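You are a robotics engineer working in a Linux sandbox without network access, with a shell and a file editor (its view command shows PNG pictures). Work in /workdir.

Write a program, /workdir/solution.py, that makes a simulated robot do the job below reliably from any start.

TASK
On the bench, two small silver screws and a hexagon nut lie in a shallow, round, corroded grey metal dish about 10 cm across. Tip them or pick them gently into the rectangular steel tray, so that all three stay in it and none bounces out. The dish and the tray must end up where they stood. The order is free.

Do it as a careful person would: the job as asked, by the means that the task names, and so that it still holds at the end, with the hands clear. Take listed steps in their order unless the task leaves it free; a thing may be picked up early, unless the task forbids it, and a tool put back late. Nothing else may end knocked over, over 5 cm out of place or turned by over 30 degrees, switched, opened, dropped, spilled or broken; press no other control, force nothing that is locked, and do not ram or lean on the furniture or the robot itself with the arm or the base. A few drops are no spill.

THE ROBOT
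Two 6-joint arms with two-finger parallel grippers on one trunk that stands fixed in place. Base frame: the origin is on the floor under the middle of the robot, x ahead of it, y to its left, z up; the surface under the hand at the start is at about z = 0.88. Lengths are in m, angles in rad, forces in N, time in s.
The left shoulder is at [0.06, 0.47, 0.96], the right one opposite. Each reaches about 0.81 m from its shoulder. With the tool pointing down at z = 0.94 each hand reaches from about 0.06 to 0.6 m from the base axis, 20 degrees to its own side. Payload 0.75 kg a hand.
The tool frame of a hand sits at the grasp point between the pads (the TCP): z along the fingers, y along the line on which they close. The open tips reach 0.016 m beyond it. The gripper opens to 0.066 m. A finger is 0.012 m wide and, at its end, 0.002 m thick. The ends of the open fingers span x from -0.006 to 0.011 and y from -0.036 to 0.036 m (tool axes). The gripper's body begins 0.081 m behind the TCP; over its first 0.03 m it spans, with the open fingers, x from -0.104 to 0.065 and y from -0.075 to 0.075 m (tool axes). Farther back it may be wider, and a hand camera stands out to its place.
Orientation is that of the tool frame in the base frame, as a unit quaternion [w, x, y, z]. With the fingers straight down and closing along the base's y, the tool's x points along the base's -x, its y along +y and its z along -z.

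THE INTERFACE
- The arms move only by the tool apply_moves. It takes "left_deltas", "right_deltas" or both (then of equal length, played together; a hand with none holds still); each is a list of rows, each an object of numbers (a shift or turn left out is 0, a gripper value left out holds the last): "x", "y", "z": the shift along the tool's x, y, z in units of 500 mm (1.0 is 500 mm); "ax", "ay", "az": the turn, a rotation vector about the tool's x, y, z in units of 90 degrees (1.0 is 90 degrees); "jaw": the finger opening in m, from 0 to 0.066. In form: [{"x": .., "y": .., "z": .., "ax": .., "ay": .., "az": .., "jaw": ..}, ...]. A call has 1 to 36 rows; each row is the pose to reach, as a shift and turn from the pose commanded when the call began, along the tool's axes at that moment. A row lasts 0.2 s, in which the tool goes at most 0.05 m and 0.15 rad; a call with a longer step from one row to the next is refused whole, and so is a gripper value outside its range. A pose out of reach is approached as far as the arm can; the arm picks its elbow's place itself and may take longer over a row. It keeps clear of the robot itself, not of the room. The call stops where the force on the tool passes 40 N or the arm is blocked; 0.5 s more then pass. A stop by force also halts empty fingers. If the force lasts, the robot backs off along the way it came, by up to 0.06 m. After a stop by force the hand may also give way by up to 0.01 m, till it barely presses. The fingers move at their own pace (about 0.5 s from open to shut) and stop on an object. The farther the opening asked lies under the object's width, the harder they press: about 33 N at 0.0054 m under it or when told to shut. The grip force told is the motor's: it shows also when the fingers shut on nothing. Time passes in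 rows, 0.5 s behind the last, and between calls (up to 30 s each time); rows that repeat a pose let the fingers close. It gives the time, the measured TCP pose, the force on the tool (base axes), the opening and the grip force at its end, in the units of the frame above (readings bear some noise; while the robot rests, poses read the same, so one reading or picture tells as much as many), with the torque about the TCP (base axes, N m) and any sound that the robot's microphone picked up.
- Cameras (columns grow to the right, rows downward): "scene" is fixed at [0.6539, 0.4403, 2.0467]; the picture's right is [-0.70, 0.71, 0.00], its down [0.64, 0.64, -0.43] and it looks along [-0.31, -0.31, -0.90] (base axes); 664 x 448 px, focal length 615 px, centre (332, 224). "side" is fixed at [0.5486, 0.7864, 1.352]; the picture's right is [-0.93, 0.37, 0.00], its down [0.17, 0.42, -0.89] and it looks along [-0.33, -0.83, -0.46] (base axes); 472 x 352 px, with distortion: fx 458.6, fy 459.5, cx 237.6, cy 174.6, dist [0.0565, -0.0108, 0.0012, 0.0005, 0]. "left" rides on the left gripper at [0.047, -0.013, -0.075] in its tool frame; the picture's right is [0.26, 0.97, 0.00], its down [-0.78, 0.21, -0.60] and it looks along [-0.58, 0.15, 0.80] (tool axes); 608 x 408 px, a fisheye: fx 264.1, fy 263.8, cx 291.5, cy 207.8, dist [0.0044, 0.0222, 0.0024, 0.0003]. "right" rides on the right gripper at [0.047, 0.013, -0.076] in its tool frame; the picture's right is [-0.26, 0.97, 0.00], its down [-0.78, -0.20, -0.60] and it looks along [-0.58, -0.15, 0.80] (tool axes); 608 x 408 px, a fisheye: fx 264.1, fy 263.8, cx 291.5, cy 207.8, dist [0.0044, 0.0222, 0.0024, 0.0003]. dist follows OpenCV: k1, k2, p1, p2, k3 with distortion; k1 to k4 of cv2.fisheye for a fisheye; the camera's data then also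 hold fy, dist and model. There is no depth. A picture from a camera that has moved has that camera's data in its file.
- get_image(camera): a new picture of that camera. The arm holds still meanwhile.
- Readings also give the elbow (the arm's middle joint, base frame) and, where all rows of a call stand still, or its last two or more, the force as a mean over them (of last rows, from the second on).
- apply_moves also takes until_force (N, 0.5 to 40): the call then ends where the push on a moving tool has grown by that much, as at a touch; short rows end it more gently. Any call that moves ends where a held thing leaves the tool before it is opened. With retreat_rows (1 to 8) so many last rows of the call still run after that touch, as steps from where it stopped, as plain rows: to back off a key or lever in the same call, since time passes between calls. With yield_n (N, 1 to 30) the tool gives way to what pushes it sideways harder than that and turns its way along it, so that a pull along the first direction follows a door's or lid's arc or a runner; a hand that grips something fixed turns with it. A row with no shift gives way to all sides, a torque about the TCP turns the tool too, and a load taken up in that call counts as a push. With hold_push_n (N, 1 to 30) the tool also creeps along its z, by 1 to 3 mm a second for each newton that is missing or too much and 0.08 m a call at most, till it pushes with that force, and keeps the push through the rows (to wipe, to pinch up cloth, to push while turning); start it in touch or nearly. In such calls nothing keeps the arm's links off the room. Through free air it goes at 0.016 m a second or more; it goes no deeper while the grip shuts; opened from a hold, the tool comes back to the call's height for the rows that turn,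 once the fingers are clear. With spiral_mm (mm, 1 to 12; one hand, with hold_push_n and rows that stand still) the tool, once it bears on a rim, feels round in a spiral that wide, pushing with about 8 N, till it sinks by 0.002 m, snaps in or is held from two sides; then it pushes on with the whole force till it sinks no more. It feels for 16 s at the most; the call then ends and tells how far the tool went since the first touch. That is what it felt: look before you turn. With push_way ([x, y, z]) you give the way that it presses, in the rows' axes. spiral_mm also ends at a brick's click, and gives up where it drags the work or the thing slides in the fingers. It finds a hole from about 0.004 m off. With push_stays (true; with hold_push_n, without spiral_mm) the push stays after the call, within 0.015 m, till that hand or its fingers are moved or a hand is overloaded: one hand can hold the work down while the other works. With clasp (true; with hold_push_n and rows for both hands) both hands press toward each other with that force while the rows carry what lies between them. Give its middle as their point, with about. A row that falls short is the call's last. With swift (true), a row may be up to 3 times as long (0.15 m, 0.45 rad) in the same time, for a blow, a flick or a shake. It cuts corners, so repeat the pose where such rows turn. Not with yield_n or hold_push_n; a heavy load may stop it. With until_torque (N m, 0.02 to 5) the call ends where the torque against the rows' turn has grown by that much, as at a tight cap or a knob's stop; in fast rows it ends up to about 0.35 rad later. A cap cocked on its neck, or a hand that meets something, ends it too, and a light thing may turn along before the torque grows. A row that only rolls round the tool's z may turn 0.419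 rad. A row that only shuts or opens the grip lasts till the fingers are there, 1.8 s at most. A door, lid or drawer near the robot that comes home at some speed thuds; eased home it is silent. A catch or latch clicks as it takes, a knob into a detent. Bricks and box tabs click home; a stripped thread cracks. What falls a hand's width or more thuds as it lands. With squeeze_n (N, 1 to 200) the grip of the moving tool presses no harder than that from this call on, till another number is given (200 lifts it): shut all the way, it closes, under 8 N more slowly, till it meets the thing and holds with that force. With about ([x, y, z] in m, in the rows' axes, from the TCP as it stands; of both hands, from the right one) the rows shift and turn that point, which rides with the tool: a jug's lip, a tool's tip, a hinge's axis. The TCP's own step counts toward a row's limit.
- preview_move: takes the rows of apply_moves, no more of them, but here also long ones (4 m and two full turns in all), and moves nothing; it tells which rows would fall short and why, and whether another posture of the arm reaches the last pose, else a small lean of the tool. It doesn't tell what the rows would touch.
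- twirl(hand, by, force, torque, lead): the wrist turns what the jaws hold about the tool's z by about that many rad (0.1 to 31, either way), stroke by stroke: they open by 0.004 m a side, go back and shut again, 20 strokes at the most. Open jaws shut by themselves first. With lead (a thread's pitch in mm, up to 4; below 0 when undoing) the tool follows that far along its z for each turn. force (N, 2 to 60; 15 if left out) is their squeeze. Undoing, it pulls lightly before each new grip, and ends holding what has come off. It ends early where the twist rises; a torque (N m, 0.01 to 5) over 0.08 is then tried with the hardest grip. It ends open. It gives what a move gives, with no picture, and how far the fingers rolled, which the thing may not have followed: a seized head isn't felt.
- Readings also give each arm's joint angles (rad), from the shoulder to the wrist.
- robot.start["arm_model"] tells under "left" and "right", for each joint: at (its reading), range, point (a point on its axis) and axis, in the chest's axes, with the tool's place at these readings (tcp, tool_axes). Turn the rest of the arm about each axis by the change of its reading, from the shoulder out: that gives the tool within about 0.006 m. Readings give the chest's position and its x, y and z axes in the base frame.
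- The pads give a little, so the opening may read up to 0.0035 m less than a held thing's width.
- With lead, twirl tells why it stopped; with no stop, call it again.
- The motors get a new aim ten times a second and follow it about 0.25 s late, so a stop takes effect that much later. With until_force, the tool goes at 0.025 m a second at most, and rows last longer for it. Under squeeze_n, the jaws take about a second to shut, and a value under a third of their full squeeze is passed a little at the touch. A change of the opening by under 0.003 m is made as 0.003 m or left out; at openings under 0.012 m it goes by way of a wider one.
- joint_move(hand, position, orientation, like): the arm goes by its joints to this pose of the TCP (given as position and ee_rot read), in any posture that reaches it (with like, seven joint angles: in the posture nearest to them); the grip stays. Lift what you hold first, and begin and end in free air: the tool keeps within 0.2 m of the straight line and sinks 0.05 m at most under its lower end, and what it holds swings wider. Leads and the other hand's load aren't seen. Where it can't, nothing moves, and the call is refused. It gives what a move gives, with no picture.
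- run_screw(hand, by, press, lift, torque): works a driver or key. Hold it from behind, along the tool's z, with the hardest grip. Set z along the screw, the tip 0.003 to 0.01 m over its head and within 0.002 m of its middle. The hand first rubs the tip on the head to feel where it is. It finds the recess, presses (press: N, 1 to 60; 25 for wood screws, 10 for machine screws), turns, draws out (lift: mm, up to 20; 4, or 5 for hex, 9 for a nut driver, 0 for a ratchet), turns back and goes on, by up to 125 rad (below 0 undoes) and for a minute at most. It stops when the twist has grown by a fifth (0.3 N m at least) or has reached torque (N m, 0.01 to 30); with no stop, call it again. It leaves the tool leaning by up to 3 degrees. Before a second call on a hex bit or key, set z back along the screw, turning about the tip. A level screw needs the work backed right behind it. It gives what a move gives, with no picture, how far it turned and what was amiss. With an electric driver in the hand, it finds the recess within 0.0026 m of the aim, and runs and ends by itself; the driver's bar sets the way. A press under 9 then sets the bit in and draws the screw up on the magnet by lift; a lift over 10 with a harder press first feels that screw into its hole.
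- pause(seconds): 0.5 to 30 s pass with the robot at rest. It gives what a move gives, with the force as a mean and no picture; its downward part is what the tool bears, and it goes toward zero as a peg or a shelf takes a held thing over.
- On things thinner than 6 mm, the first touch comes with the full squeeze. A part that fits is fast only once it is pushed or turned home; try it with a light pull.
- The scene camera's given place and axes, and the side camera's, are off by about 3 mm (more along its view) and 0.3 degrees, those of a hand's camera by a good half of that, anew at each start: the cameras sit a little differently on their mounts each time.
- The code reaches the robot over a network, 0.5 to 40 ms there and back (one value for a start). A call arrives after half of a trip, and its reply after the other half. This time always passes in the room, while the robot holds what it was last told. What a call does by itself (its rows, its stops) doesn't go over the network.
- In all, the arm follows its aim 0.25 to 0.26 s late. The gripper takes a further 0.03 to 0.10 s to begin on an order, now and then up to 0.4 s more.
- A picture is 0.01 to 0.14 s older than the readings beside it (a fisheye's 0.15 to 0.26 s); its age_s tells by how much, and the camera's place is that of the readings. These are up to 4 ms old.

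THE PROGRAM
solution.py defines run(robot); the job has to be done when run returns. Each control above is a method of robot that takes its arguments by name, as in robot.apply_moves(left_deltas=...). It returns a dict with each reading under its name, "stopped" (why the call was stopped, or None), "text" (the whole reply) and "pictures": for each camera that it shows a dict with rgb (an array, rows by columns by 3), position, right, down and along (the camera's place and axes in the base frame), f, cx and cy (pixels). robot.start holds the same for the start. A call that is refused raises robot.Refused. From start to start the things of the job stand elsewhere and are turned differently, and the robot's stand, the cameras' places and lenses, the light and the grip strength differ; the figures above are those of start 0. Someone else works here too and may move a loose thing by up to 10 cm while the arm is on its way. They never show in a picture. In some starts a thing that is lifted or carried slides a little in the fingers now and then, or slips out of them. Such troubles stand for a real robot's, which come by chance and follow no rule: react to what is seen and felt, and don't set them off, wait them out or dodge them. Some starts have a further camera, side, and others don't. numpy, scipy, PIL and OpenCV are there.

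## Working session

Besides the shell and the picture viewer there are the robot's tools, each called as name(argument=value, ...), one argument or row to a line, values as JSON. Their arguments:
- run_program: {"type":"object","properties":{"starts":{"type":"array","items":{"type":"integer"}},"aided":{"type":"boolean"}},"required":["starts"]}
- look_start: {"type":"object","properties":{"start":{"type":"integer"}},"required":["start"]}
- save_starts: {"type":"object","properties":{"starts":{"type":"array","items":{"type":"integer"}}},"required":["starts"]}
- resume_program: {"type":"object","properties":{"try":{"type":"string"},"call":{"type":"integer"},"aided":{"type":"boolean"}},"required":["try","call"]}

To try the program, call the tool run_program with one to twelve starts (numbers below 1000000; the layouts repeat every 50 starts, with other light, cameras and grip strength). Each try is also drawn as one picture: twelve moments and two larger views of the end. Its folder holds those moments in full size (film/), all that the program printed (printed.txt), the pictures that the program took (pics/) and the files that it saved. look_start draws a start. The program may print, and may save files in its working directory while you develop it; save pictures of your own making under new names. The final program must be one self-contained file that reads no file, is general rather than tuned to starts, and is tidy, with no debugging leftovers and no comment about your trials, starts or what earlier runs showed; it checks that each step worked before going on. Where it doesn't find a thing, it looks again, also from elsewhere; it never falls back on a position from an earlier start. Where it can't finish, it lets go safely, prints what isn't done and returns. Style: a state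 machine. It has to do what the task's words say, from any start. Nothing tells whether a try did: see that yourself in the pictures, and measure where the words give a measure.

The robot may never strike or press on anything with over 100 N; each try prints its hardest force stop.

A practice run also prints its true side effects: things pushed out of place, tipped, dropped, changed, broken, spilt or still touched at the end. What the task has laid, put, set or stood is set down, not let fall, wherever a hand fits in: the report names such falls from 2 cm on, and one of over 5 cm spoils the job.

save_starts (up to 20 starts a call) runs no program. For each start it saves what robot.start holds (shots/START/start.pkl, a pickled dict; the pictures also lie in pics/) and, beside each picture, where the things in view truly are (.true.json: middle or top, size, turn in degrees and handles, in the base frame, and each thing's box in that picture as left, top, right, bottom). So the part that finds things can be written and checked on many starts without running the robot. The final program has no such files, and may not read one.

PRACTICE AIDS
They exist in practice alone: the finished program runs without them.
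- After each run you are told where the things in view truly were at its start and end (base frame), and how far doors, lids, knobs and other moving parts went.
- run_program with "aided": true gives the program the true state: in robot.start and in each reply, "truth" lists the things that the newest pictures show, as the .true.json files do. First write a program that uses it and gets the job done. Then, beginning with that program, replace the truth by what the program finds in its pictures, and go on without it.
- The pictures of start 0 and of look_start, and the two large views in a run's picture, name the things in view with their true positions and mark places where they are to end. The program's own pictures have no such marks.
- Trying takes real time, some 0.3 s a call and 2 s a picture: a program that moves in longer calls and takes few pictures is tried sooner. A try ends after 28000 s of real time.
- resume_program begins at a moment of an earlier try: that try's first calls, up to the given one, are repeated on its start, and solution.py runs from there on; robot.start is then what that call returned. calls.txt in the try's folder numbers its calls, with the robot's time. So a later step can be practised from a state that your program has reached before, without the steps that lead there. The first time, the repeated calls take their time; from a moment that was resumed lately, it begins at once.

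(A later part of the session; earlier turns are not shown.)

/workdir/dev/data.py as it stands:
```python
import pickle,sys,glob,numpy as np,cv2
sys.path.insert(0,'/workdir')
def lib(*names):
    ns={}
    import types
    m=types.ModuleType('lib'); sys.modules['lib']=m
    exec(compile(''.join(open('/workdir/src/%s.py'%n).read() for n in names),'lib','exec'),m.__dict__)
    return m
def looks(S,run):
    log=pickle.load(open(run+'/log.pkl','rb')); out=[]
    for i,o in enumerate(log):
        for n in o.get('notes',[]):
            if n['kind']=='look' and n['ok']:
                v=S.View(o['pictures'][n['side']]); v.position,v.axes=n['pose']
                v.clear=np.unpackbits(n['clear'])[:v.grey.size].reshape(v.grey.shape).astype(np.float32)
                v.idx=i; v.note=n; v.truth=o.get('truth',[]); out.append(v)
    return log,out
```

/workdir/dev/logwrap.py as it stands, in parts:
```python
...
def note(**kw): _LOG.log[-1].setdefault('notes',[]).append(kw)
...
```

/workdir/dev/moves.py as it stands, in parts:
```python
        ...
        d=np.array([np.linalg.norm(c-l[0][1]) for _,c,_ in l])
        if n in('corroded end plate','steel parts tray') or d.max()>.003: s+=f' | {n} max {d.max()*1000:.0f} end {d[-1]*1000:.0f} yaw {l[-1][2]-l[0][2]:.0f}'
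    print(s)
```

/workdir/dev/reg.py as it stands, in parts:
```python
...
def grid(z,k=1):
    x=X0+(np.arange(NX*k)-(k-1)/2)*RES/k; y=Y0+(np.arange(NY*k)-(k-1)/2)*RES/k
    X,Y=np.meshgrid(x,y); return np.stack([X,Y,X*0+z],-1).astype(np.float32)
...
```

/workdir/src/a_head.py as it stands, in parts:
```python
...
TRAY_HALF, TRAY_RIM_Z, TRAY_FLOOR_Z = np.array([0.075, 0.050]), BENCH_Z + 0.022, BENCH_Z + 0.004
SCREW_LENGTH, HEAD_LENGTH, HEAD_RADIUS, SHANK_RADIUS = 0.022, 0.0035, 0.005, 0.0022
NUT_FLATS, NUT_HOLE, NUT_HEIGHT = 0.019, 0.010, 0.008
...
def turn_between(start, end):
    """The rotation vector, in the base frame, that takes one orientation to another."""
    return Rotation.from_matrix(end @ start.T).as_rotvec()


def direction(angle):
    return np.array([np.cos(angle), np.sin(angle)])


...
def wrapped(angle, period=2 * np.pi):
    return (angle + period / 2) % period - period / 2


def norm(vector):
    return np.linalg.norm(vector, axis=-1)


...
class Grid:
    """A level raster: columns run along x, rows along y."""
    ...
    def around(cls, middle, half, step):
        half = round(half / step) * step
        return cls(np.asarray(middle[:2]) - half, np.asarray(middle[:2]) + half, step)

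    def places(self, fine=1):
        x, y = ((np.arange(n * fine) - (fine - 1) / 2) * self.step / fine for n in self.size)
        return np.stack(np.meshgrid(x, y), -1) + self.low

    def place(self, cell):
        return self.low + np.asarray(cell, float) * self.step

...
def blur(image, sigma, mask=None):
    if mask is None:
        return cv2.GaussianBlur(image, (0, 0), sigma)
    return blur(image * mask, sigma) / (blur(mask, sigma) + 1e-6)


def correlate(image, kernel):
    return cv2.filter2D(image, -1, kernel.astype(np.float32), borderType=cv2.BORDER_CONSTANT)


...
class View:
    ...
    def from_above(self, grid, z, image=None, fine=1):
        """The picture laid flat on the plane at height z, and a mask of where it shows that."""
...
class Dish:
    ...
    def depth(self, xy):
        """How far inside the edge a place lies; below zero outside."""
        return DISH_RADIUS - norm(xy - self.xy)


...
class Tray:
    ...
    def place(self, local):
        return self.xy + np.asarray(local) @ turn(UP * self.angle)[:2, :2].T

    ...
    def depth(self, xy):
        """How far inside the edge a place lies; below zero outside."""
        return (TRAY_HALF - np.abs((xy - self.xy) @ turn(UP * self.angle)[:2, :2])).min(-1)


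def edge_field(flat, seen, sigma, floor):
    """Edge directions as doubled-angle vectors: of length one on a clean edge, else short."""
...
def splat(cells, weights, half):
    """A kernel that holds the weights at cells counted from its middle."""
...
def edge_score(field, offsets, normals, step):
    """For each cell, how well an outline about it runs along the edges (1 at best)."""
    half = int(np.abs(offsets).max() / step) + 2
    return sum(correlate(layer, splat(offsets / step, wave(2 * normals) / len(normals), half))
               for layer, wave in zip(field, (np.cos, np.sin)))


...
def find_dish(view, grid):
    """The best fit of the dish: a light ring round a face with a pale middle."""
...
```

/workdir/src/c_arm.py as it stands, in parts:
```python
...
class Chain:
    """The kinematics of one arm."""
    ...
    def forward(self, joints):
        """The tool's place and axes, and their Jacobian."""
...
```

View /tmp/a.png

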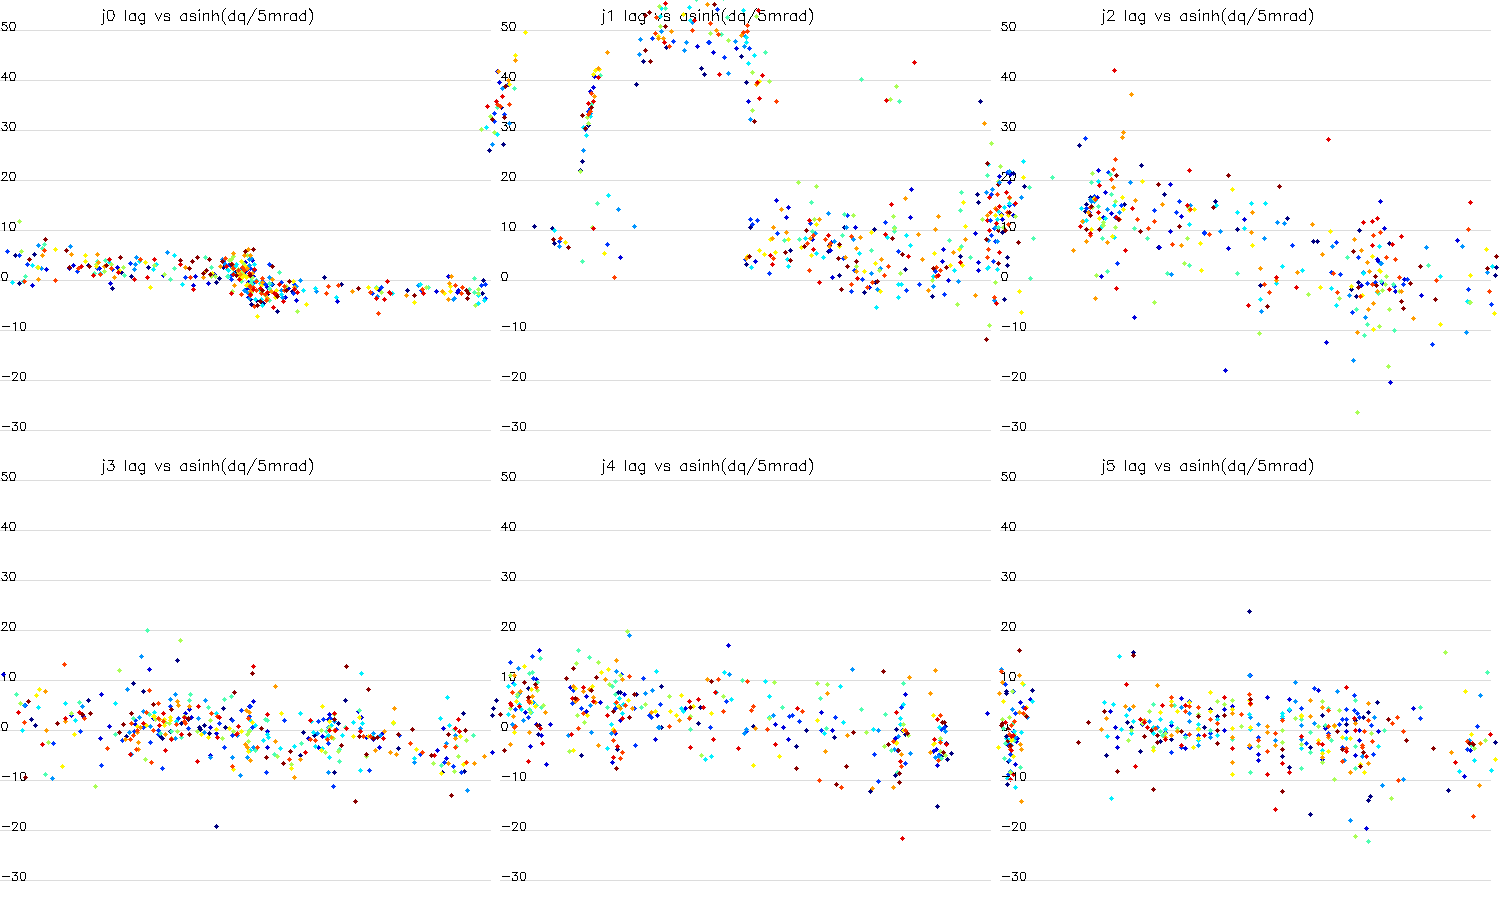

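```bash
cd /workdir && cat > /tmp/t3.py <<'EOF'
import sys; sys.path.insert(0,'/workdir/dev')
from data import *
np.set_printoptions(precision=2,suppress=True,linewidth=150)
S=lib('a_head','c_arm')
from scipy.spatial.transform import Rotation
for run in sorted(glob.glob('runs/007*'))[:3]:
    log=pickle.load(open(run+'/log.pkl','rb')); ch=S.Chain(log[0],'left')
    q=np.array([o['right_joint angles'] for o in log[3:] if 'right_position' in o]); p=np.array([o['right_position']+o['right_ee_rot'] for o in log[3:] if 'right_position' in o])
    print('rest noise joints',1000*q.std(0),'pose',1000*p.std(0))
    E=[];Dp=[];Dq=[];prev=None
    for o in log[3:]:
        if 'left_position' not in o: continue
        j=np.array(o['left_joint angles'])[ch.used]; P,A,_=ch.forward(j); RA=Rotation.from_quat(np.roll(o['left_ee_rot'],-1)).as_matrix()
        E.append(np.r_[o['left_position']-P,S.turn_between(A,RA)])
        if o['call'][0]=='pause' and prev is not None: Dp.append(np.r_[o['left_position']-prev[0],S.turn_between(prev[2],RA)]); Dq.append(j-prev[1])
        prev=(np.array(o['left_position']),j,RA)
    E=np.array(E); print(' model err mean',1000*E.mean(0),'sd',1000*E.std(0)); print(' pause dp',1000*np.std(Dp,0),'dq',1000*np.std(Dq,0))
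EOF
python /tmp/t3.py
```

```text
rest noise joints [0.89 3.88 0.   1.18 0.26 1.6  0.  ] pose [0.59 0.36 0.56 1.92 0.   0.   0.71]
 model err mean [-0.07 -0.3   0.3  -0.13  0.01  0.05] sd [0.23 0.25 0.4  1.16 1.14 1.  ]
 pause dp [0.13 0.13 0.31 1.06 0.8  0.4 ] dq [0.65 0.98 1.48 0.22 0.91 0.  ]
rest noise joints [0.   3.11 0.   0.41 0.4  1.3  0.46] pose [0.64 0.48 0.82 0.92 0.5  0.   0.87]
 model err mean [ 0.    0.1   0.02  0.11  0.1  -0.12] sd [0.33 0.28 0.45 1.04 1.21 1.26]
 pause dp [0.1  0.16 0.41 0.94 0.88 0.64] dq [0.22 0.99 1.46 0.   0.86 0.  ]
rest noise joints [0.   3.32 0.   0.66 0.86 0.94 0.  ] pose [0.36 0.41 0.87 1.64 0.5  0.   0.66]
 model err mean [-0.18  0.05  0.11 -0.11 -0.04  0.24] sd [0.26 0.21 0.4  1.1  1.12 1.2 ]
 pause dp [0.14 0.13 0.36 0.72 0.8  0.56] dq [0.55 0.79 1.13 0.22 0.61 0.  ]
```

```bash
cd /workdir && cat > /tmp/t4.py <<'EOF'
import sys; sys.path.insert(0,'/workdir/dev')
from data import *
np.set_printoptions(precision=0,suppress=True,linewidth=170,formatter={'float':lambda x:'%5.0f'%x})
S=lib('a_head','c_arm')
log=pickle.load(open('runs/007_start60/log.pkl','rb')); ch=S.Chain(log[0],'left')
for i,o in enumerate(log[:66]):
    for n in o.get('notes',[]):
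        if n['kind']=='glide':
            j=np.array(o['left_joint angles'])[ch.used]
            P,A,_=ch.forward(n['aim']); Q,B,_=ch.forward(j)
            print(i,len(o['call'][1]['left_deltas']),'daim',1000*(n['aim']-n['aim0']),'lag',1000*(j-n['aim']),'err',1000*(n['place']-n['goal'][0]))
EOF
python /tmp/t4.py
```

```text
5 3 daim [    3   -31   -10     0    -8    -3] lag [   -1    35    15    -1     2     3] err [    0    -1    -3]
8 10 daim [  240   541  -714    91    -9   -11] lag [   -0    13    -3    -2    11     5] err [    1    -1    -7]
11 6 daim [  -57    12    25   117   -40  -380] lag [    3     4     9    -4    -0     3] err [   -1     2     0]
14 13 daim [  118    20   166  -380  -341   905] lag [   -3     9    -0     1     5    -4] err [   -1     3    -8]
17 2 daim [    0    14   -31   -10     7    21] lag [   -3     8    12     1     1    -4] err [    0    -1     0]
18 5 daim [    0     9    51    -5   -45    10] lag [   -3     9    -0     2     6    -3] err [   -0    -1    -0]
19 4 daim [    0     4    18    -4   -21     4] lag [   -1     4     3     4     4    -4] err [   -1     0     1]
20 2 daim [    0     4   -13     0     0     0] lag [   -1     7    10     4     4    -4] err [   -0    -1    -1]
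21 2 daim [    0   -41     8     0     5     0] lag [   -1    48     2     2    -1    -2] err [    0    -1    -1]
23 5 daim [    0   -16   -67    16    76   -22] lag [   -1    45    20    -2    -7     6] err [   -2    -0    -3]
26 13 daim [ -249  -680  1123   312  -463  -626] lag [    7    34     2    -6     1    12] err [   -1    -1     1]
29 5 daim [   21    59    51   -40  -103    69] lag [   -0    -1     4    -2     3     1] err [   -0     1     3]
30 5 daim [    0    23    10    16   -29   -22] lag [   -0     1     5    -7    -3     6] err [    0    -1    -0]
32 5 daim [   -7  -119   -97   -31   175    41] lag [    5    33    14     0    -3    -0] err [    1    -0     2]
33 7 daim [ -112   190  -526   -28   813     3] lag [    1     1    17     3    -3    -1] err [   -0     0    -0]
36 10 daim [  284   501  -700    41   -42    -9] lag [   -1     6    15    -1    -3    -1] err [   -0    -1    -2]
39 3 daim [  -11    59   -61   -13    18   -14] lag [    2     3    23     2    -9     4] err [    1     1    -0]
42 8 daim [  -70  -172   538   245  -512  -466] lag [    2     8    -2    -3     8     2] err [   -1     0    -2]
45 2 daim [    3   -41    18   -22   -39    35] lag [   -4    49    -1     2    12    -3] err [    0     1    -5]
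46 2 daim [    2    -9     0     0    -3     3] lag [   -3    49    -0     2    11    -4] err [   -0     0    -1]
47 5 daim [    0    57    31    18   -44   -24] lag [   -1     6    -4    -2     6     0] err [    0    -1     1]
48 5 daim [    0     9    14     5   -16    -8] lag [   -1     6     4    -4     6     1] err [   -2     0    -1]
49 2 daim [   -4     2   -25     2     0     0] lag [    3     4    21     1     0     1] err [    0    -2     2]
50 2 daim [   -2     0    20    -6    16     0] lag [    5     6     1    -2    -1     3] err [   -1     1    -1]
51 2 daim [    0     0     1     2   -16    -1] lag [    3     6     3    -2     4     4] err [   -0     0    -1]
52 2 daim [    0   -44   -19     3     7    -3] lag [    3    50     7    -3     4     7] err [    2    -1     4]
54 4 daim [    0   -26   -34   -19    62    38] lag [    3    50    13    -6    -2     2] err [    1     1    -1]
57 12 daim [ -185  -507   785  -173  -298   374] lag [   -1    36    -0    13     8   -17] err [   -0    -1     4]
60 6 daim [   18    73    60   -43  -104    59] lag [    0    -0     4    -4     0    -0] err [    1     1     2]
61 5 daim [   -2    21     7    22   -18   -31] lag [   -2    -7     1     2     3    -0] err [    1    -1     4]
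63 5 daim [    0  -120   -90   -28   168    40] lag [    0    34    16    -0    -6    -2] err [   -1    -0    -1]
64 7 daim [  -32   204  -544   -32   819     8] lag [    4     1    13    -1    -3     4] err [   -1    -2    -3]
```

```bash
cd /workdir && cat > /tmp/t5.py <<'EOF'
import numpy as np
np.set_printoptions(precision=1,suppress=True,linewidth=170)
R=np.load('/tmp/rows.npy'); R=R[R[:,2]>0.896]
q,lag,dq,da,lev,Jz=R[:,3:9],R[:,9:15],R[:,15:21],R[:,21:27],R[:,27],R[:,31:37]
for j in range(6):
  for s in (1,-1):
    m=(s*dq[:,j]>.01)
    y=lag[m,j]*1000
    for name,X in (('c',np.ones((m.sum(),1))),('lever',np.c_[np.ones(m.sum()),lev[m]]),('Jz',np.c_[np.ones(m.sum()),Jz[m,j]])):
        if name!='c' and j not in(1,2,4): continue
        w=np.ones(len(y))
        for _ in range(10):
            c=np.linalg.lstsq(X*w[:,None],y*w,rcond=None)[0]; r=y-X@c; w=1/(1+(r/8)**4)
        run=R[m,0]; ok=np.abs(r)<15; pm=np.array([r[ok&(run==k)].mean() for k in range(12)])
        print(j,s,name,c,'n',m.sum(),'sd %.1f'%r[ok].std(),'between-run sd %.1f'%pm.std(),'lag1 corr %.2f'%np.corrcoef(r[ok][1:],r[ok][:-1])[0,1])
EOF
python /tmp/t5.py
```

```text
0 1 c [-2.2] n 73 sd 1.3 between-run sd 0.5 lag1 corr 0.08
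0 -1 c [2.8] n 97 sd 2.2 between-run sd 0.9 lag1 corr 0.06
1 1 c [4.8] n 165 sd 5.5 between-run sd 1.8 lag1 corr 0.09
1 1 lever [-16.8  40.7] n 165 sd 4.1 between-run sd 1.3 lag1 corr 0.18
1 1 Jz [-16.8 -40.8] n 165 sd 4.1 between-run sd 1.3 lag1 corr 0.18
1 -1 c [35.1] n 125 sd 7.0 between-run sd 4.3 lag1 corr 0.24
1 -1 lever [-5.2 88.8] n 125 sd 3.4 between-run sd 2.0 lag1 corr 0.14
1 -1 Jz [ -5.3 -89.1] n 125 sd 3.4 between-run sd 2.0 lag1 corr 0.15
2 1 c [-0.6] n 162 sd 5.2 between-run sd 2.2 lag1 corr 0.09
2 1 lever [-2.2  3.3] n 162 sd 5.2 between-run sd 2.2 lag1 corr 0.10
2 1 Jz [ -6.9 -16.9] n 162 sd 5.2 between-run sd 2.2 lag1 corr 0.09
2 -1 c [14.] n 186 sd 5.5 between-run sd 1.2 lag1 corr 0.05
2 -1 lever [18.4 -8.6] n 186 sd 5.4 between-run sd 1.3 lag1 corr 0.07
2 -1 Jz [18.2 11.7] n 186 sd 5.4 between-run sd 1.2 lag1 corr 0.06
3 1 c [-1.8] n 138 sd 4.2 between-run sd 1.1 lag1 corr 0.10
3 -1 c [1.6] n 145 sd 4.5 between-run sd 1.3 lag1 corr -0.03
4 1 c [-2.7] n 145 sd 5.3 between-run sd 1.5 lag1 corr -0.02
4 1 lever [-6.7  8. ] n 145 sd 5.2 between-run sd 1.4 lag1 corr -0.03
4 1 Jz [ -4.5 -25.8] n 145 sd 5.1 between-run sd 1.5 lag1 corr -0.01
4 -1 c [5.1] n 199 sd 5.1 between-run sd 1.9 lag1 corr 0.14
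4 -1 lever [ 5.8 -1.2] n 199 sd 5.1 between-run sd 1.9 lag1 corr 0.14
4 -1 Jz [  2.6 -26.2] n 199 sd 5.0 between-run sd 1.9 lag1 corr 0.15
5 1 c [-1.8] n 150 sd 5.0 between-run sd 1.4 lag1 corr 0.03
5 -1 c [1.5] n 132 sd 4.8 between-run sd 1.1 lag1 corr 0.03
```

```bash
cd /workdir && cat > /tmp/t6.py <<'EOF'
import sys; sys.path.insert(0,'/workdir/dev')
from data import *
S=lib('a_head')
rows=[[],[],[],[]]
for run in sorted(glob.glob('runs/007*'))[:8]:
    log,vs=looks(S,run)
    for k,(v,w,z) in enumerate(((vs[1],0,.896),(vs[1],0,.896),(vs[-4],0,.896),(vs[-1],1,.888))):
        g=S.Grid.around(v.note['raised'][w][1],.055,.0005)
        f,s=v.from_above(g,z,v.rgb.astype(np.float32))
        if k==1:
            L=np.log(f+8); ch=L[...,2]-L[...,:2].mean(-1); sv=L.mean(-1)+2.5*S.blur(ch,1); f=np.dstack([128+(sv-np.median(sv))*130]*3)/1.2
        f=f*(0.5+0.5*s[...,None]); rows[k].append(np.clip(f[::-1,:,::-1]*1.2,0,255).astype(np.uint8))
cv2.imwrite('/tmp/a.png',np.vstack([np.hstack(r) for r in rows]))
EOF
rm /tmp/a.png; python /tmp/t6.py
```

```text
(no output)
```

View /tmp/a.png

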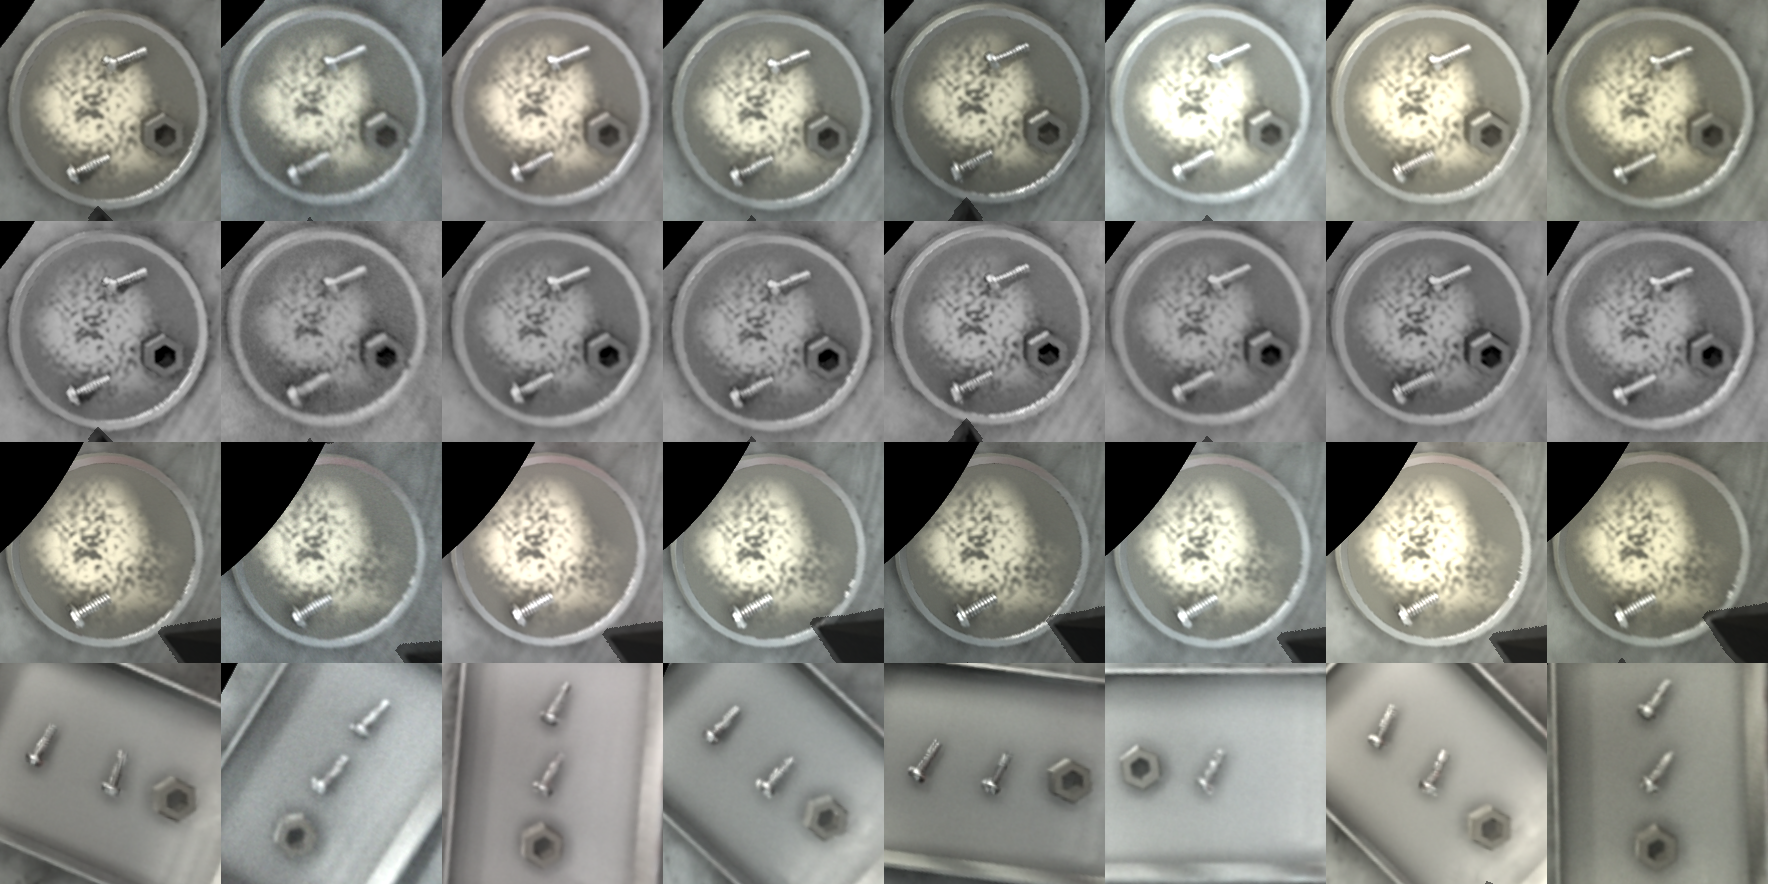

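```bash
cd /workdir && cat > src/b_parts.py <<'EOF'


# ---------------------------------------------------------------- the screws and the nut

@dataclass
class Part:
    kind: str
    xy: np.ndarray
    floor: float    # the height of what it lies on
    angle: float    # a screw's way from head to tip; the way that a nut's flat faces
    score: float


def shifted(image, cells):
    """The image as read so many cells away from each cell."""
    return cv2.warpAffine(image, np.c_[np.eye(2), -np.asarray(cells)], image.shape[::-1],
                          borderMode=cv2.BORDER_REPLICATE)


def peaks(scores, grid, least, apart=0.012):
    """The cells (row, column) where the scores peak, best first."""
    scores, found = scores.copy(), []
    while len(found) < 6:
        _, score, _, cell = cv2.minMaxLoc(scores)
        if score < least:
            break
        found.append(cell[::-1])
        cv2.circle(scores, cell, int(apart / grid.step), -1, -1)
    return found


def screw_scores(view, grid, floor, angles):
    """For each angle and cell, how much a bright shank with a head stands out there."""
    level = floor + SCREW_AXIS_Z
    colour, seen = view.from_above(grid, level, np.log(view.rgb + np.float32(8)))
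    blueness = colour[..., 2] - colour[..., :2].mean(-1)
    mm = 0.001 / grid.step
    silver = blur(colour.mean(-1) + 3 * blur(blueness, 0.6 * mm, seen), 0.6 * mm, seen)
    blob = blur(silver, 1.3 * mm, seen)
    slant = view.slant(grid.places().mean((0, 1)), level)
    scores = []
    for angle in angles:
        along, across = direction(angle), direction(angle + np.pi / 2)
        along = along - slant * SCREW_SLOPE
        bar = correlate(silver, splat(np.linspace(-2, 2, 9)[:, None] * along * mm, 1 / 9, int(4 * mm) + 2))

        def at(image, u, v=0.0):
            return shifted(image, (u * along + v * across) * mm)

        ridge = bar - 0.5 * np.maximum(at(bar, 0, 3.8), at(bar, 0, -3.8)) \
            - 0.25 * (at(bar, 0, 3.8) + at(bar, 0, -3.8))
        shank = [at(ridge, u) for u in (-3, 1, 5, 8.5)]
        rim = [at(blob, u, v) for u, v in ((-13.5, 0), (-12, 5), (-12, -5), (-7.5, 7), (-7.5, -7))]
        head = at(blob, -8.5) - 0.5 * (np.mean(rim, 0) + np.max(rim, 0))
        flange = 0.5 * (at(blob, -8, 2.7) + at(blob, -8, -2.7) - at(blob, -2.5, 3.6) - at(blob, -2.5, -3.6))
        tip = at(bar, 8.5) - at(blob, 14)
        cues = np.tanh(np.array(shank + [head, flange, tip]) / 0.3)
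        scores.append((0.65 * cues.mean(0) + 0.35 * cues.min(0)) * at(seen, -10) * at(seen, 10))
    return np.array(scores)


def find_screws(view, grid, floor, least):
    angles = np.radians(np.arange(0, 360, 10))
    scores = screw_scores(view, grid, floor, angles)
    found = []
    for cell in peaks(scores.max(0), grid, least):
        close = Grid.around(grid.place(cell[::-1]), 0.02, 0.0004)
        turns = angles[scores[:, cell[0], cell[1]].argmax()] + np.radians(np.arange(-10, 11, 2))
        fine = screw_scores(view, close, floor, turns) * (norm(close.places() - grid.place(cell[::-1])) < 0.003)
        best, row, col = np.unravel_index(fine.argmax(), fine.shape)
        found.append(Part("screw", close.place((col, row)), floor, turns[best], float(fine.max())))
    return found


def find_nuts(view, grid, floor, least):
    """Hexagons with a dark hole, seen on the level of their top face."""
    flat, seen = view.from_above(grid, floor + NUT_HEIGHT, np.log(view.grey + 8))
    mm = 0.001 / grid.step
    field = edge_field(flat, seen, 0.6 * mm, 0.008 / mm)
    smooth = blur(flat, 1.0 * mm, seen)
    ring = np.array([shifted(smooth, 7.3 * mm * direction(a)) for a in np.radians(np.arange(0, 360, 30))])
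    hole = np.mean([shifted(smooth, 2.2 * mm * direction(a)) for a in np.radians(np.arange(0, 360, 60))], 0)
    dark = np.clip((np.sort(ring, 0)[1] - hole) / 0.15, 0, 1)
    angles = np.radians(np.arange(0, 60, 10))
    scores = []
    for angle in angles:
        normals = np.repeat(angle + np.arange(6) * np.pi / 3, 7)
        sides = direction(normals).T + np.tile(np.linspace(-0.42, 0.42, 7), 6)[:, None] * direction(normals + np.pi / 2).T
        scores.append(sum(edge_score(field, sides * size / 2, normals, grid.step)
                          for size in (NUT_HOLE, NUT_FLATS)) / 2 * np.sqrt(dark))
    scores = np.array(scores)
    return [Part("nut", grid.place(cell[::-1]), floor, angles[scores[:, cell[0], cell[1]].argmax()],
                 float(scores[:, cell[0], cell[1]].max())) for cell in peaks(scores.max(0), grid, least)]
EOF
python - <<'EOF'
import re
s=open('/workdir/src/a_head.py').read()
s=s.replace("SCREW_LENGTH, HEAD_LENGTH, HEAD_RADIUS, SHANK_RADIUS = 0.022, 0.0035, 0.005, 0.0022","SCREW_LENGTH, SCREW_AXIS_Z, SCREW_SLOPE = 0.022, 0.004, 0.13    # it lies on its head and its tip")
open('/workdir/src/a_head.py','w').write(s)
EOF
cat > dev/t_parts.py <<'EOF'
import sys,time; sys.path.insert(0,'/workdir/dev')
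from data import *
import os
S=lib('a_head','b_parts')
def cases(pattern):
    out=[]
    for run in sorted(glob.glob(pattern)):
        log,vs=looks(S,run)
        for k,v in enumerate(vs):
            td=[t for t in v.truth if t['name']=='corroded end plate']
            if not td: continue
            D=v.note['raised'][0][1]; tc=np.array(td[0]['centre'][:2])
            if np.linalg.norm(v.note['place'][:2]-D)>.13 or v.note['width']<.03: continue
            d=S.find_dish(v,S.Grid.around(D,.065,.001)); 
            if d.score>.6: D=d.xy
            parts=[('nut' if 'nut' in t['name'] else 'screw',np.array(t['centre'][:2])-tc+D) for t in v.truth if t['name'] in('loose screw','large nut') and abs(t['centre'][2]-.896)<.002]
            out.append((run,k,v,D,parts))
    return out
if __name__=='__main__':
    res={}
    t0=time.time();n=0
    for run,k,v,D,parts in cases(sys.argv[1]):
        g=S.Grid.around(D,.068,.0007); hov='hover' if v.note['width']<.05 else 'look'; n+=1
        for kind,f in (('screw',S.find_screws),('nut',S.find_nuts)):
            got=[p for p in f(v,g,S.DISH_Z,.12) if np.linalg.norm(p.xy-D)<.05]
            for kk,xy in parts:
                if kk!=kind: continue
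                _,s=v.from_above(S.Grid.around(xy,.012,.002),.896)
                m=[p for p in got if np.linalg.norm(p.xy-xy)<.006]; got=[p for p in got if np.linalg.norm(p.xy-xy)>=.006]
                if s.min()<1: continue
                name=kind+('A' if (xy-D)[1]>0 else 'B')
                res.setdefault((name,hov),[]).append([m[0].score,*(1000*(m[0].xy-xy)),np.degrees(S.wrapped(m[0].angle,2*np.pi if kind=='screw' else np.pi/3))] if m else [0,np.nan,np.nan,np.nan])
            res.setdefault(('false '+kind,hov),[]).append([got[0].score,*(1000*(got[0].xy-D)),0] if got else [0,np.nan,np.nan,0])
    np.set_printoptions(precision=2,suppress=True,linewidth=170)
    for k in sorted(res):
        a=np.array(res[k]); print(k,len(a),'score',np.percentile(a[:,0],[0,5,50,95,100]),*(('mean',np.nanmean(a[:,1:],0),'sd',np.nanstd(a[:,1:],0)) if 'false' not in k[0] else ('worst at',a[np.argsort(-a[:,0])[:3],1:3].round().tolist())))
    print((time.time()-t0)/n)
EOF
python dev/t_parts.py 'runs/007*'
```

```text
('false nut', 'hover') 36 score [0.   0.11 0.18 0.27 0.3 ] worst at [[-13.0, -31.0], [8.0, -25.0], [10.0, -27.0]]
('false nut', 'look') 72 score [0.15 0.21 0.29 0.38 0.4 ] worst at [[-13.0, -31.0], [-10.0, -32.0], [-11.0, -32.0]]
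('false screw', 'hover') 36 score [0.64 0.68 0.72 0.85 0.88] worst at [[43.0, 14.0], [43.0, 16.0], [44.0, 13.0]]
('false screw', 'look') 72 score [0.63 0.65 0.71 0.76 0.78] worst at [[44.0, -12.0], [46.0, 1.0], [44.0, -8.0]]
('nutB', 'hover') 11 score [0.76 0.76 0.79 0.8  0.8 ] mean [ 0.96 -0.31  0.  ] sd [0.55 0.31 0.  ]
('nutB', 'look') 24 score [0.71 0.73 0.79 0.82 0.82] mean [ 0.37 -0.3   0.  ] sd [0.84 0.47 0.  ]
('screwA', 'hover') 24 score [0.84 0.86 0.91 0.94 0.94] mean [ 1.09  0.01 21.42] sd [1.39 0.99 3.67]
('screwA', 'look') 48 score [0.86 0.87 0.91 0.94 0.96] mean [ 0.86 -0.24 20.08] sd [0.97 0.56 2.08]
('screwB', 'hover') 20 score [0.92 0.92 0.95 0.97 0.98] mean [ 1.47 -0.24 25.6 ] sd [0.82 0.65 1.5 ]
('screwB', 'look') 72 score [0.75 0.8  0.92 0.97 0.98] mean [ 1.08 -0.84 22.11] sd [ 0.96  0.68 20.24]
0.8064545966960766
```

```bash
cd /workdir && python - <<'EOF'
s=open('/workdir/src/b_parts.py').read()
a=s.index("        ridge = bar"); b=s.index("    return np.array(scores)")
s=s[:a]+'''        def beside(image, *places):
            """The brightest of these places and their mirror images across the axis."""
            return np.max([at(image, u, sign * v) for u, v in places for sign in (-1, 1)], 0)

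        ridge = bar - (2 * beside(bar, (0, 3.8)) + at(bar, 0, 3.8) + at(bar, 0, -3.8)) / 4
        cues = [at(ridge, u) for u in (-3, 1, 5, 8.5)]
        cues += [at(blob, -8.5) - beside(blob, (-14, 1.5), (-12.5, 5), (-8.5, 7.5)),
                 at(bar, 8) - beside(blob, (14, 1.3), (12.5, 4)),
                 (at(blob, -8, 2.7) + at(blob, -8, -2.7) - at(blob, -2.5, 3.6) - at(blob, -2.5, -3.6)) / 2]
        cues = np.tanh(np.array(cues) / SC)
        scores.append((cues[:4].mean(0) + cues[4:].mean(0) + cues.min(0)) / 3 * at(seen, -10) * at(seen, 10))
'''+s[b:]+"SC=0.4\n"
open('/workdir/src/b_parts.py','w').write(s)
EOF
python dev/t_parts.py 'runs/007*' | grep screw
```

```text
('false screw', 'hover') 36 score [0.44 0.45 0.51 0.61 0.61] worst at [[43.0, 16.0], [39.0, 27.0], [22.0, -35.0]]
('false screw', 'look') 72 score [0.39 0.42 0.47 0.53 0.56] worst at [[37.0, 27.0], [43.0, 18.0], [37.0, -23.0]]
('screwA', 'hover') 24 score [0.69 0.73 0.81 0.84 0.85] mean [ 1.18  0.07 19.58] sd [1.34 1.01 3.74]
('screwA', 'look') 48 score [0.73 0.77 0.82 0.87 0.89] mean [ 0.96 -0.18 19.21] sd [0.92 0.57 1.99]
('screwB', 'hover') 20 score [0.81 0.81 0.86 0.92 0.92] mean [ 1.6  -0.02 24.2 ] sd [0.83 0.6  1.25]
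('screwB', 'look') 72 score [0.   0.64 0.81 0.9  0.92] mean [ 1.17 -0.55 20.06] sd [ 1.08  0.65 20.42]
```

```bash
cd /workdir && cat > /tmp/t7.py <<'EOF'
import sys; sys.path.insert(0,'/workdir/dev')
from t_parts import *
items=[]
for run,k,v,D,parts in cases('runs/007*'):
    g=S.Grid.around(D,.068,.0007)
    got=[p for p in S.find_screws(v,g,S.DISH_Z,.12) if np.linalg.norm(p.xy-D)<.05]
    for p in got:
        true=any(kk=='screw' and np.linalg.norm(p.xy-xy)<.009 for kk,xy in parts)
        items.append((true,p.score,v,p))
def crop(v,p):
    g=S.Grid.around(p.xy,.025,.00025); f,s=v.from_above(g,p.floor+.004,v.rgb.astype(np.float32)); im=np.ascontiguousarray(np.clip(f[...,::-1]*1.1,0,255).astype(np.uint8))
    for u,c in ((-.011,(0,0,255)),(.011,(0,255,0))): cv2.circle(im,tuple(g.cell(p.xy+u*S.direction(p.angle)).round().astype(int)),2,c,-1)
    im=im[::-1].copy(); cv2.putText(im,'%.2f'%p.score,(3,14),0,.5,(0,255,255)); return im
T=sorted([i for i in items if i[0]],key=lambda i:i[1]); F=sorted([i for i in items if not i[0]],key=lambda i:-i[1])
H=[i for i in T if i[2].note['width']<.05]
cv2.imwrite('/tmp/a.png',np.vstack([np.hstack([crop(*i[2:]) for i in L[:8]]) for L in (T,H[::6],F)]))
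EOF
rm /tmp/a.png; python /tmp/t7.py
```

```text
(no output)
```

View /tmp/a.png

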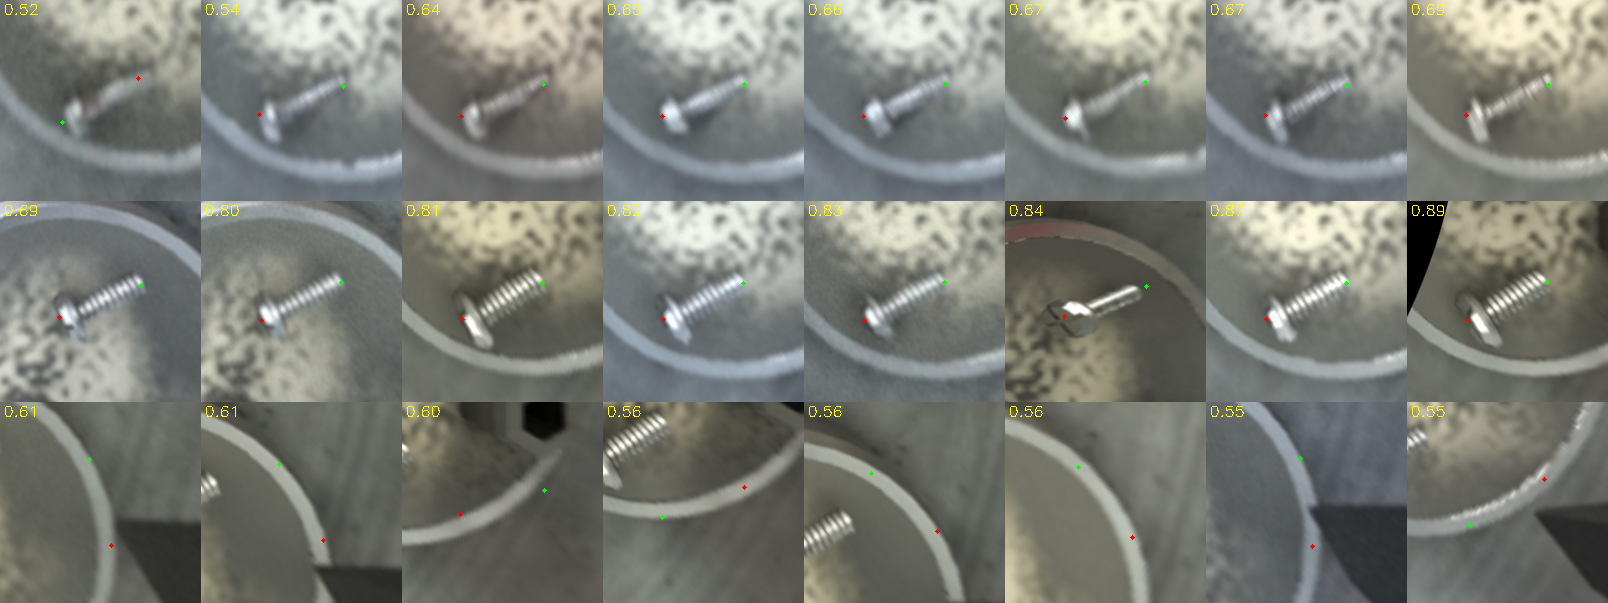

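```bash
cd /workdir && cat > src/b_parts.py <<'EOF'


# ---------------------------------------------------------------- the screws and the nut

@dataclass
class Part:
    kind: str
    xy: np.ndarray
    floor: float    # the height of what it lies on
    angle: float    # a screw's way from head to tip; the way that a nut's flat faces
    score: float


def shifted(image, cells):
    """The image as read so many cells away from each cell."""
    return cv2.warpAffine(image, np.c_[np.eye(2), -np.asarray(cells)], image.shape[::-1],
                          borderMode=cv2.BORDER_REPLICATE)


def peaks(scores, grid, least, apart=0.014):
    """The cells (row, column) where the scores peak, best first."""
    scores, found = scores.copy(), []
    while len(found) < 5:
        _, score, _, cell = cv2.minMaxLoc(scores)
        if score < least:
            break
        found.append(cell[::-1])
        cv2.circle(scores, cell, int(apart / grid.step), -1, -1)
    return found


def screw_scores(view, grid, floor, angles, raised):
    """For each angle and cell, how much a bright shank with a head stands out there."""
    level, places, mm = floor + SCREW_AXIS_Z, grid.places(), 0.001 / grid.step
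    colour, seen = view.from_above(grid, level, np.log(view.rgb + np.float32(8)))
    blueness = colour[..., 2] - colour[..., :2].mean(-1)
    silver = blur(colour.mean(-1) + 3 * blur(blueness, 0.6 * mm, seen), 0.6 * mm, seen)
    blob = blur(silver, 1.3 * mm, seen)
    slant = view.slant(places, level)
    rims = np.any([np.abs(thing.depth(places - slant * (thing.top - level)) - 0.002) < 0.004
                   for thing in raised], 0).astype(np.float32)
    scores = []
    for angle in angles:
        along = (direction(angle) - slant.mean((0, 1)) * SCREW_SLOPE) * mm
        across = direction(angle + np.pi / 2) * mm

        def at(image, u, v=0.0):
            return shifted(image, u * along + v * across)

        def beside(image, *spots):
            return np.array([at(image, u, sign * v) for u, v in spots for sign in (-1, 1)])

        bar = correlate(silver, splat(np.linspace(-2, 2, 9)[:, None] * along, 1 / 9, int(4 * mm) + 2))
        flanks = beside(bar, (0, 3.8))
        ridge = bar - (flanks.max(0) + flanks.mean(0)) / 2
        shank = [at(ridge, u) for u in (-3, 1, 5, 8.5)]
        head = at(blob, -8.5) - beside(blob, (-14, 1.5), (-12.5, 5), (-8.5, 7.5)).max(0)
        neck = beside(blob, (-8, 2.7)).mean(0) - beside(blob, (-2.5, 3.6)).mean(0)
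        tip = at(bar, 8) - beside(blob, (14, 1.3), (12.5, 4)).max(0)
        cues = np.tanh(np.array(shank + [head, neck, tip]) / 0.4)
        score = (cues[:4].mean(0) + cues[4:].mean(0) + cues.min(0)) / 3
        score -= 0.1 * sum(at(rims, u) for u in (-8, 0, 8))
        scores.append(score * at(seen, -10) * at(seen, 10))
    return np.array(scores)


def find_screws(view, grid, floor, allowed, raised, least):
    angles = np.radians(np.arange(0, 360, 10))
    scores = screw_scores(view, grid, floor, angles, raised) * allowed
    found = []
    for row, col in peaks(scores.max(0), grid, least):
        rough = grid.place((col, row))
        close = Grid.around(rough, 0.02, 0.0004)
        turns = angles[scores[:, row, col].argmax()] + np.radians(np.arange(-10, 11, 2))
        fine = screw_scores(view, close, floor, turns, raised) * (norm(close.places() - rough) < 0.003)
        best, row, col = np.unravel_index(fine.argmax(), fine.shape)
        found.append(Part("screw", close.place((col, row)), floor, turns[best], float(fine.max())))
    return found


def find_nuts(view, grid, floor, allowed, least):
    """Hexagons with a dark hole, seen on the level of their top face."""
    flat, seen = view.from_above(grid, floor + NUT_HEIGHT, np.log(view.grey + 8))
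    mm = 0.001 / grid.step
    field = edge_field(flat, seen, 0.6 * mm, 0.008 / mm)
    smooth = blur(flat, mm, seen)
    ring, hole = (np.array([shifted(smooth, radius * mm * direction(angle))
                            for angle in np.radians(np.arange(0, 360, 30))]) for radius in (7.3, 2.2))
    dark = np.sqrt(np.clip((np.sort(ring, 0)[1] - hole.mean(0)) / 0.15, 0, 1))
    angles = np.radians(np.arange(0, 60, 10))
    scores = []
    for angle in angles:
        normals = np.repeat(angle + np.arange(6) * np.pi / 3, 7)
        sides = (direction(normals) + np.tile(np.linspace(-0.42, 0.42, 7), 6) * direction(normals + np.pi / 2)).T
        edges = sum(edge_score(field, sides * size / 2, normals, grid.step) for size in (NUT_HOLE, NUT_FLATS))
        scores.append(edges / 2 * dark * allowed)
    scores = np.array(scores)
    return [Part("nut", grid.place((col, row)), floor, angles[scores[:, row, col].argmax()],
                 float(scores[:, row, col].max())) for row, col in peaks(scores.max(0), grid, least)]
EOF
cat > dev/t_parts.py <<'EOF'
import sys,time; sys.path.insert(0,'/workdir/dev')
from data import *
S=lib('a_head','b_parts')
def cases(pattern,where):
    for run in sorted(glob.glob(pattern)):
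        log,vs=looks(S,run)
        tr={t['name']:np.array(t['centre'][:2]) for o in log[::-1] for t in o.get('truth',[])}
        for k,v in enumerate(vs):
            if v.note['width']<.03: continue
            for t in v.truth: tr[t['name']]=np.array(t['centre'][:2])
            (_,D,_),(_,T,a)=v.note['raised']; D=S.Dish(D); T=S.Tray(T,a)
            near=np.linalg.norm(v.note['place'][:2]-D.xy)<np.linalg.norm(v.note['place'][:2]-T.xy)
            if where=='dish' and not near or where=='tray' and near: continue
            if where=='dish':
                d=S.find_dish(v,S.Grid.around(D.xy,.065,.001)); D=d if d.score>.6 else D
            off=(T.xy-tr['steel parts tray']) if where=='tray' else D.xy-tr['corroded end plate']
            z={'dish':.896,'tray':.888,'bench':.884}[where]
            parts=[('nut' if 'nut' in t['name'] else 'screw',np.array(t['centre'][:2])+off) for t in v.truth if t['name'] in('loose screw','large nut') and abs(t['centre'][2]-z)<.002]
            yield run,k,v,D,T,parts
def crop(v,p):
    g=S.Grid.around(p.xy,.025,.00025); f,s=v.from_above(g,p.floor+.004,v.rgb.astype(np.float32)); im=np.ascontiguousarray(np.clip(f[...,::-1]*1.1,0,255).astype(np.uint8))
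    for u,c in ((-.011,(0,0,255)),(.011,(0,255,0))): cv2.circle(im,tuple(g.cell(p.xy+u*S.direction(p.angle)).round().astype(int)),2,c,-1)
    im=im[::-1].copy(); cv2.putText(im,'%s %.2f'%(p.kind,p.score),(3,14),0,.5,(0,255,255)); return im
if __name__=='__main__':
    res={};where=sys.argv[2];t0=time.time();n=0;items={}
    for run,k,v,D,T,parts in cases(sys.argv[1],where):
        hov='hover' if v.note['width']<.05 else 'look'; n+=1
        if where=='bench' and hov=='look' and k%2 and not parts: continue
        mid={'dish':D.xy,'tray':T.xy,'bench':v.note['place'][:2]}[where]
        g=S.Grid.around(mid,{'dish':.068,'tray':.1,'bench':.12}[where],.0007); P=g.places()
        ok={'dish':D.depth(P)>0,'tray':T.depth(P)>.004,'bench':(D.depth(P)<-.004)&(T.depth(P)<-.004)&(P[...,0]<D.xy[0]+.09)&(P[...,0]>D.xy[0]-.16)}[where]
        fl={'dish':.892,'tray':.884,'bench':.88}[where]
        for kind in ('screw','nut'):
            got=S.find_screws(v,g,fl,ok,[D,T],.15) if kind=='screw' else S.find_nuts(v,g,fl,ok,.15)
            for kk,xy in parts:
                if kk!=kind: continue
                _,s=v.from_above(S.Grid.around(xy,.012,.002),.896)
                m=[p for p in got if np.linalg.norm(p.xy-xy)<.009]; got=[p for p in got if np.linalg.norm(p.xy-xy)>=.009]
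                if s.min()<1: continue
                p=m[0] if m else S.Part(kind,xy,fl,0,0); items.setdefault(kind,[]).append((p.score,crop(v,p)))
                res.setdefault((kind,hov),[]).append([p.score,*(1000*(p.xy-xy))])
            res.setdefault(('false '+kind,hov),[]).append([got[0].score if got else 0,0,0])
            if got: items.setdefault('false '+kind,[]).append((-got[0].score,crop(v,got[0])))
    np.set_printoptions(precision=2,suppress=True,linewidth=170)
    for k in sorted(res):
        a=np.array(res[k]); print(k,len(a),'score',np.percentile(a[:,0],[0,5,50,95,100]),*(('mean',np.nanmean(a[:,1:],0),'sd',np.nanstd(a[:,1:],0)) if 'false' not in k[0] else ()))
    print((time.time()-t0)/n)
    rows=[[i[1] for i in sorted(L,key=lambda i:i[0])[:8]] for _,L in sorted(items.items())]
    cv2.imwrite('/tmp/%s.png'%where,np.vstack([np.hstack(r+[r[0]*0]*(8-len(r))) for r in rows]))
EOF
(python dev/t_parts.py 'runs/007*' dish; python dev/t_parts.py 'runs/007*' tray) > /tmp/o1 2>&1 & python dev/t_parts.py 'runs/007*' bench > /tmp/o2 2>&1; wait; cat /tmp/o1 /tmp/o2; python -c "
import cv2,numpy as np
cv2.imwrite('/tmp/a.png',np.vstack([cv2.imread('/tmp/tray.png'),cv2.imread('/tmp/bench.png')]))"
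```

```text
('false nut', 'hover') 36 score [0.   0.   0.18 0.27 0.3 ]
('false nut', 'look') 72 score [0.   0.21 0.29 0.38 0.4 ]
('false screw', 'hover') 36 score [0.3  0.33 0.39 0.51 0.54]
('false screw', 'look') 72 score [0.23 0.27 0.32 0.37 0.43]
('nut', 'hover') 11 score [0.76 0.76 0.79 0.8  0.8 ] mean [ 0.96 -0.31] sd [0.55 0.31]
('nut', 'look') 24 score [0.71 0.73 0.79 0.82 0.82] mean [ 0.37 -0.3 ] sd [0.84 0.47]
('screw', 'hover') 44 score [0.69 0.74 0.83 0.89 0.92] mean [1.37 0.03] sd [1.16 0.85]
('screw', 'look') 120 score [0.46 0.67 0.81 0.89 0.92] mean [ 1.07 -0.41] sd [1.02 0.65]
0.8392689382588422
('false nut', 'look') 48 score [0.   0.   0.28 0.41 0.73]
('false screw', 'look') 48 score [0.   0.06 0.33 0.43 0.6 ]
('nut', 'look') 36 score [0.   0.68 0.78 0.84 0.85] mean [-1.54  0.26] sd [0.99 0.77]
('screw', 'look') 35 score [0.   0.2  0.45 0.61 0.67] mean [-2.09  0.89] sd [1.37 0.99]
1.5049207458893459
('false nut', 'hover') 36 score [0.   0.   0.25 0.29 0.3 ]
('false nut', 'look') 84 score [0.16 0.19 0.26 0.32 0.35]
('false screw', 'hover') 36 score [0.34 0.34 0.38 0.43 0.45]
('false screw', 'look') 84 score [0.32 0.36 0.41 0.44 0.47]
1.5876566232779088
```

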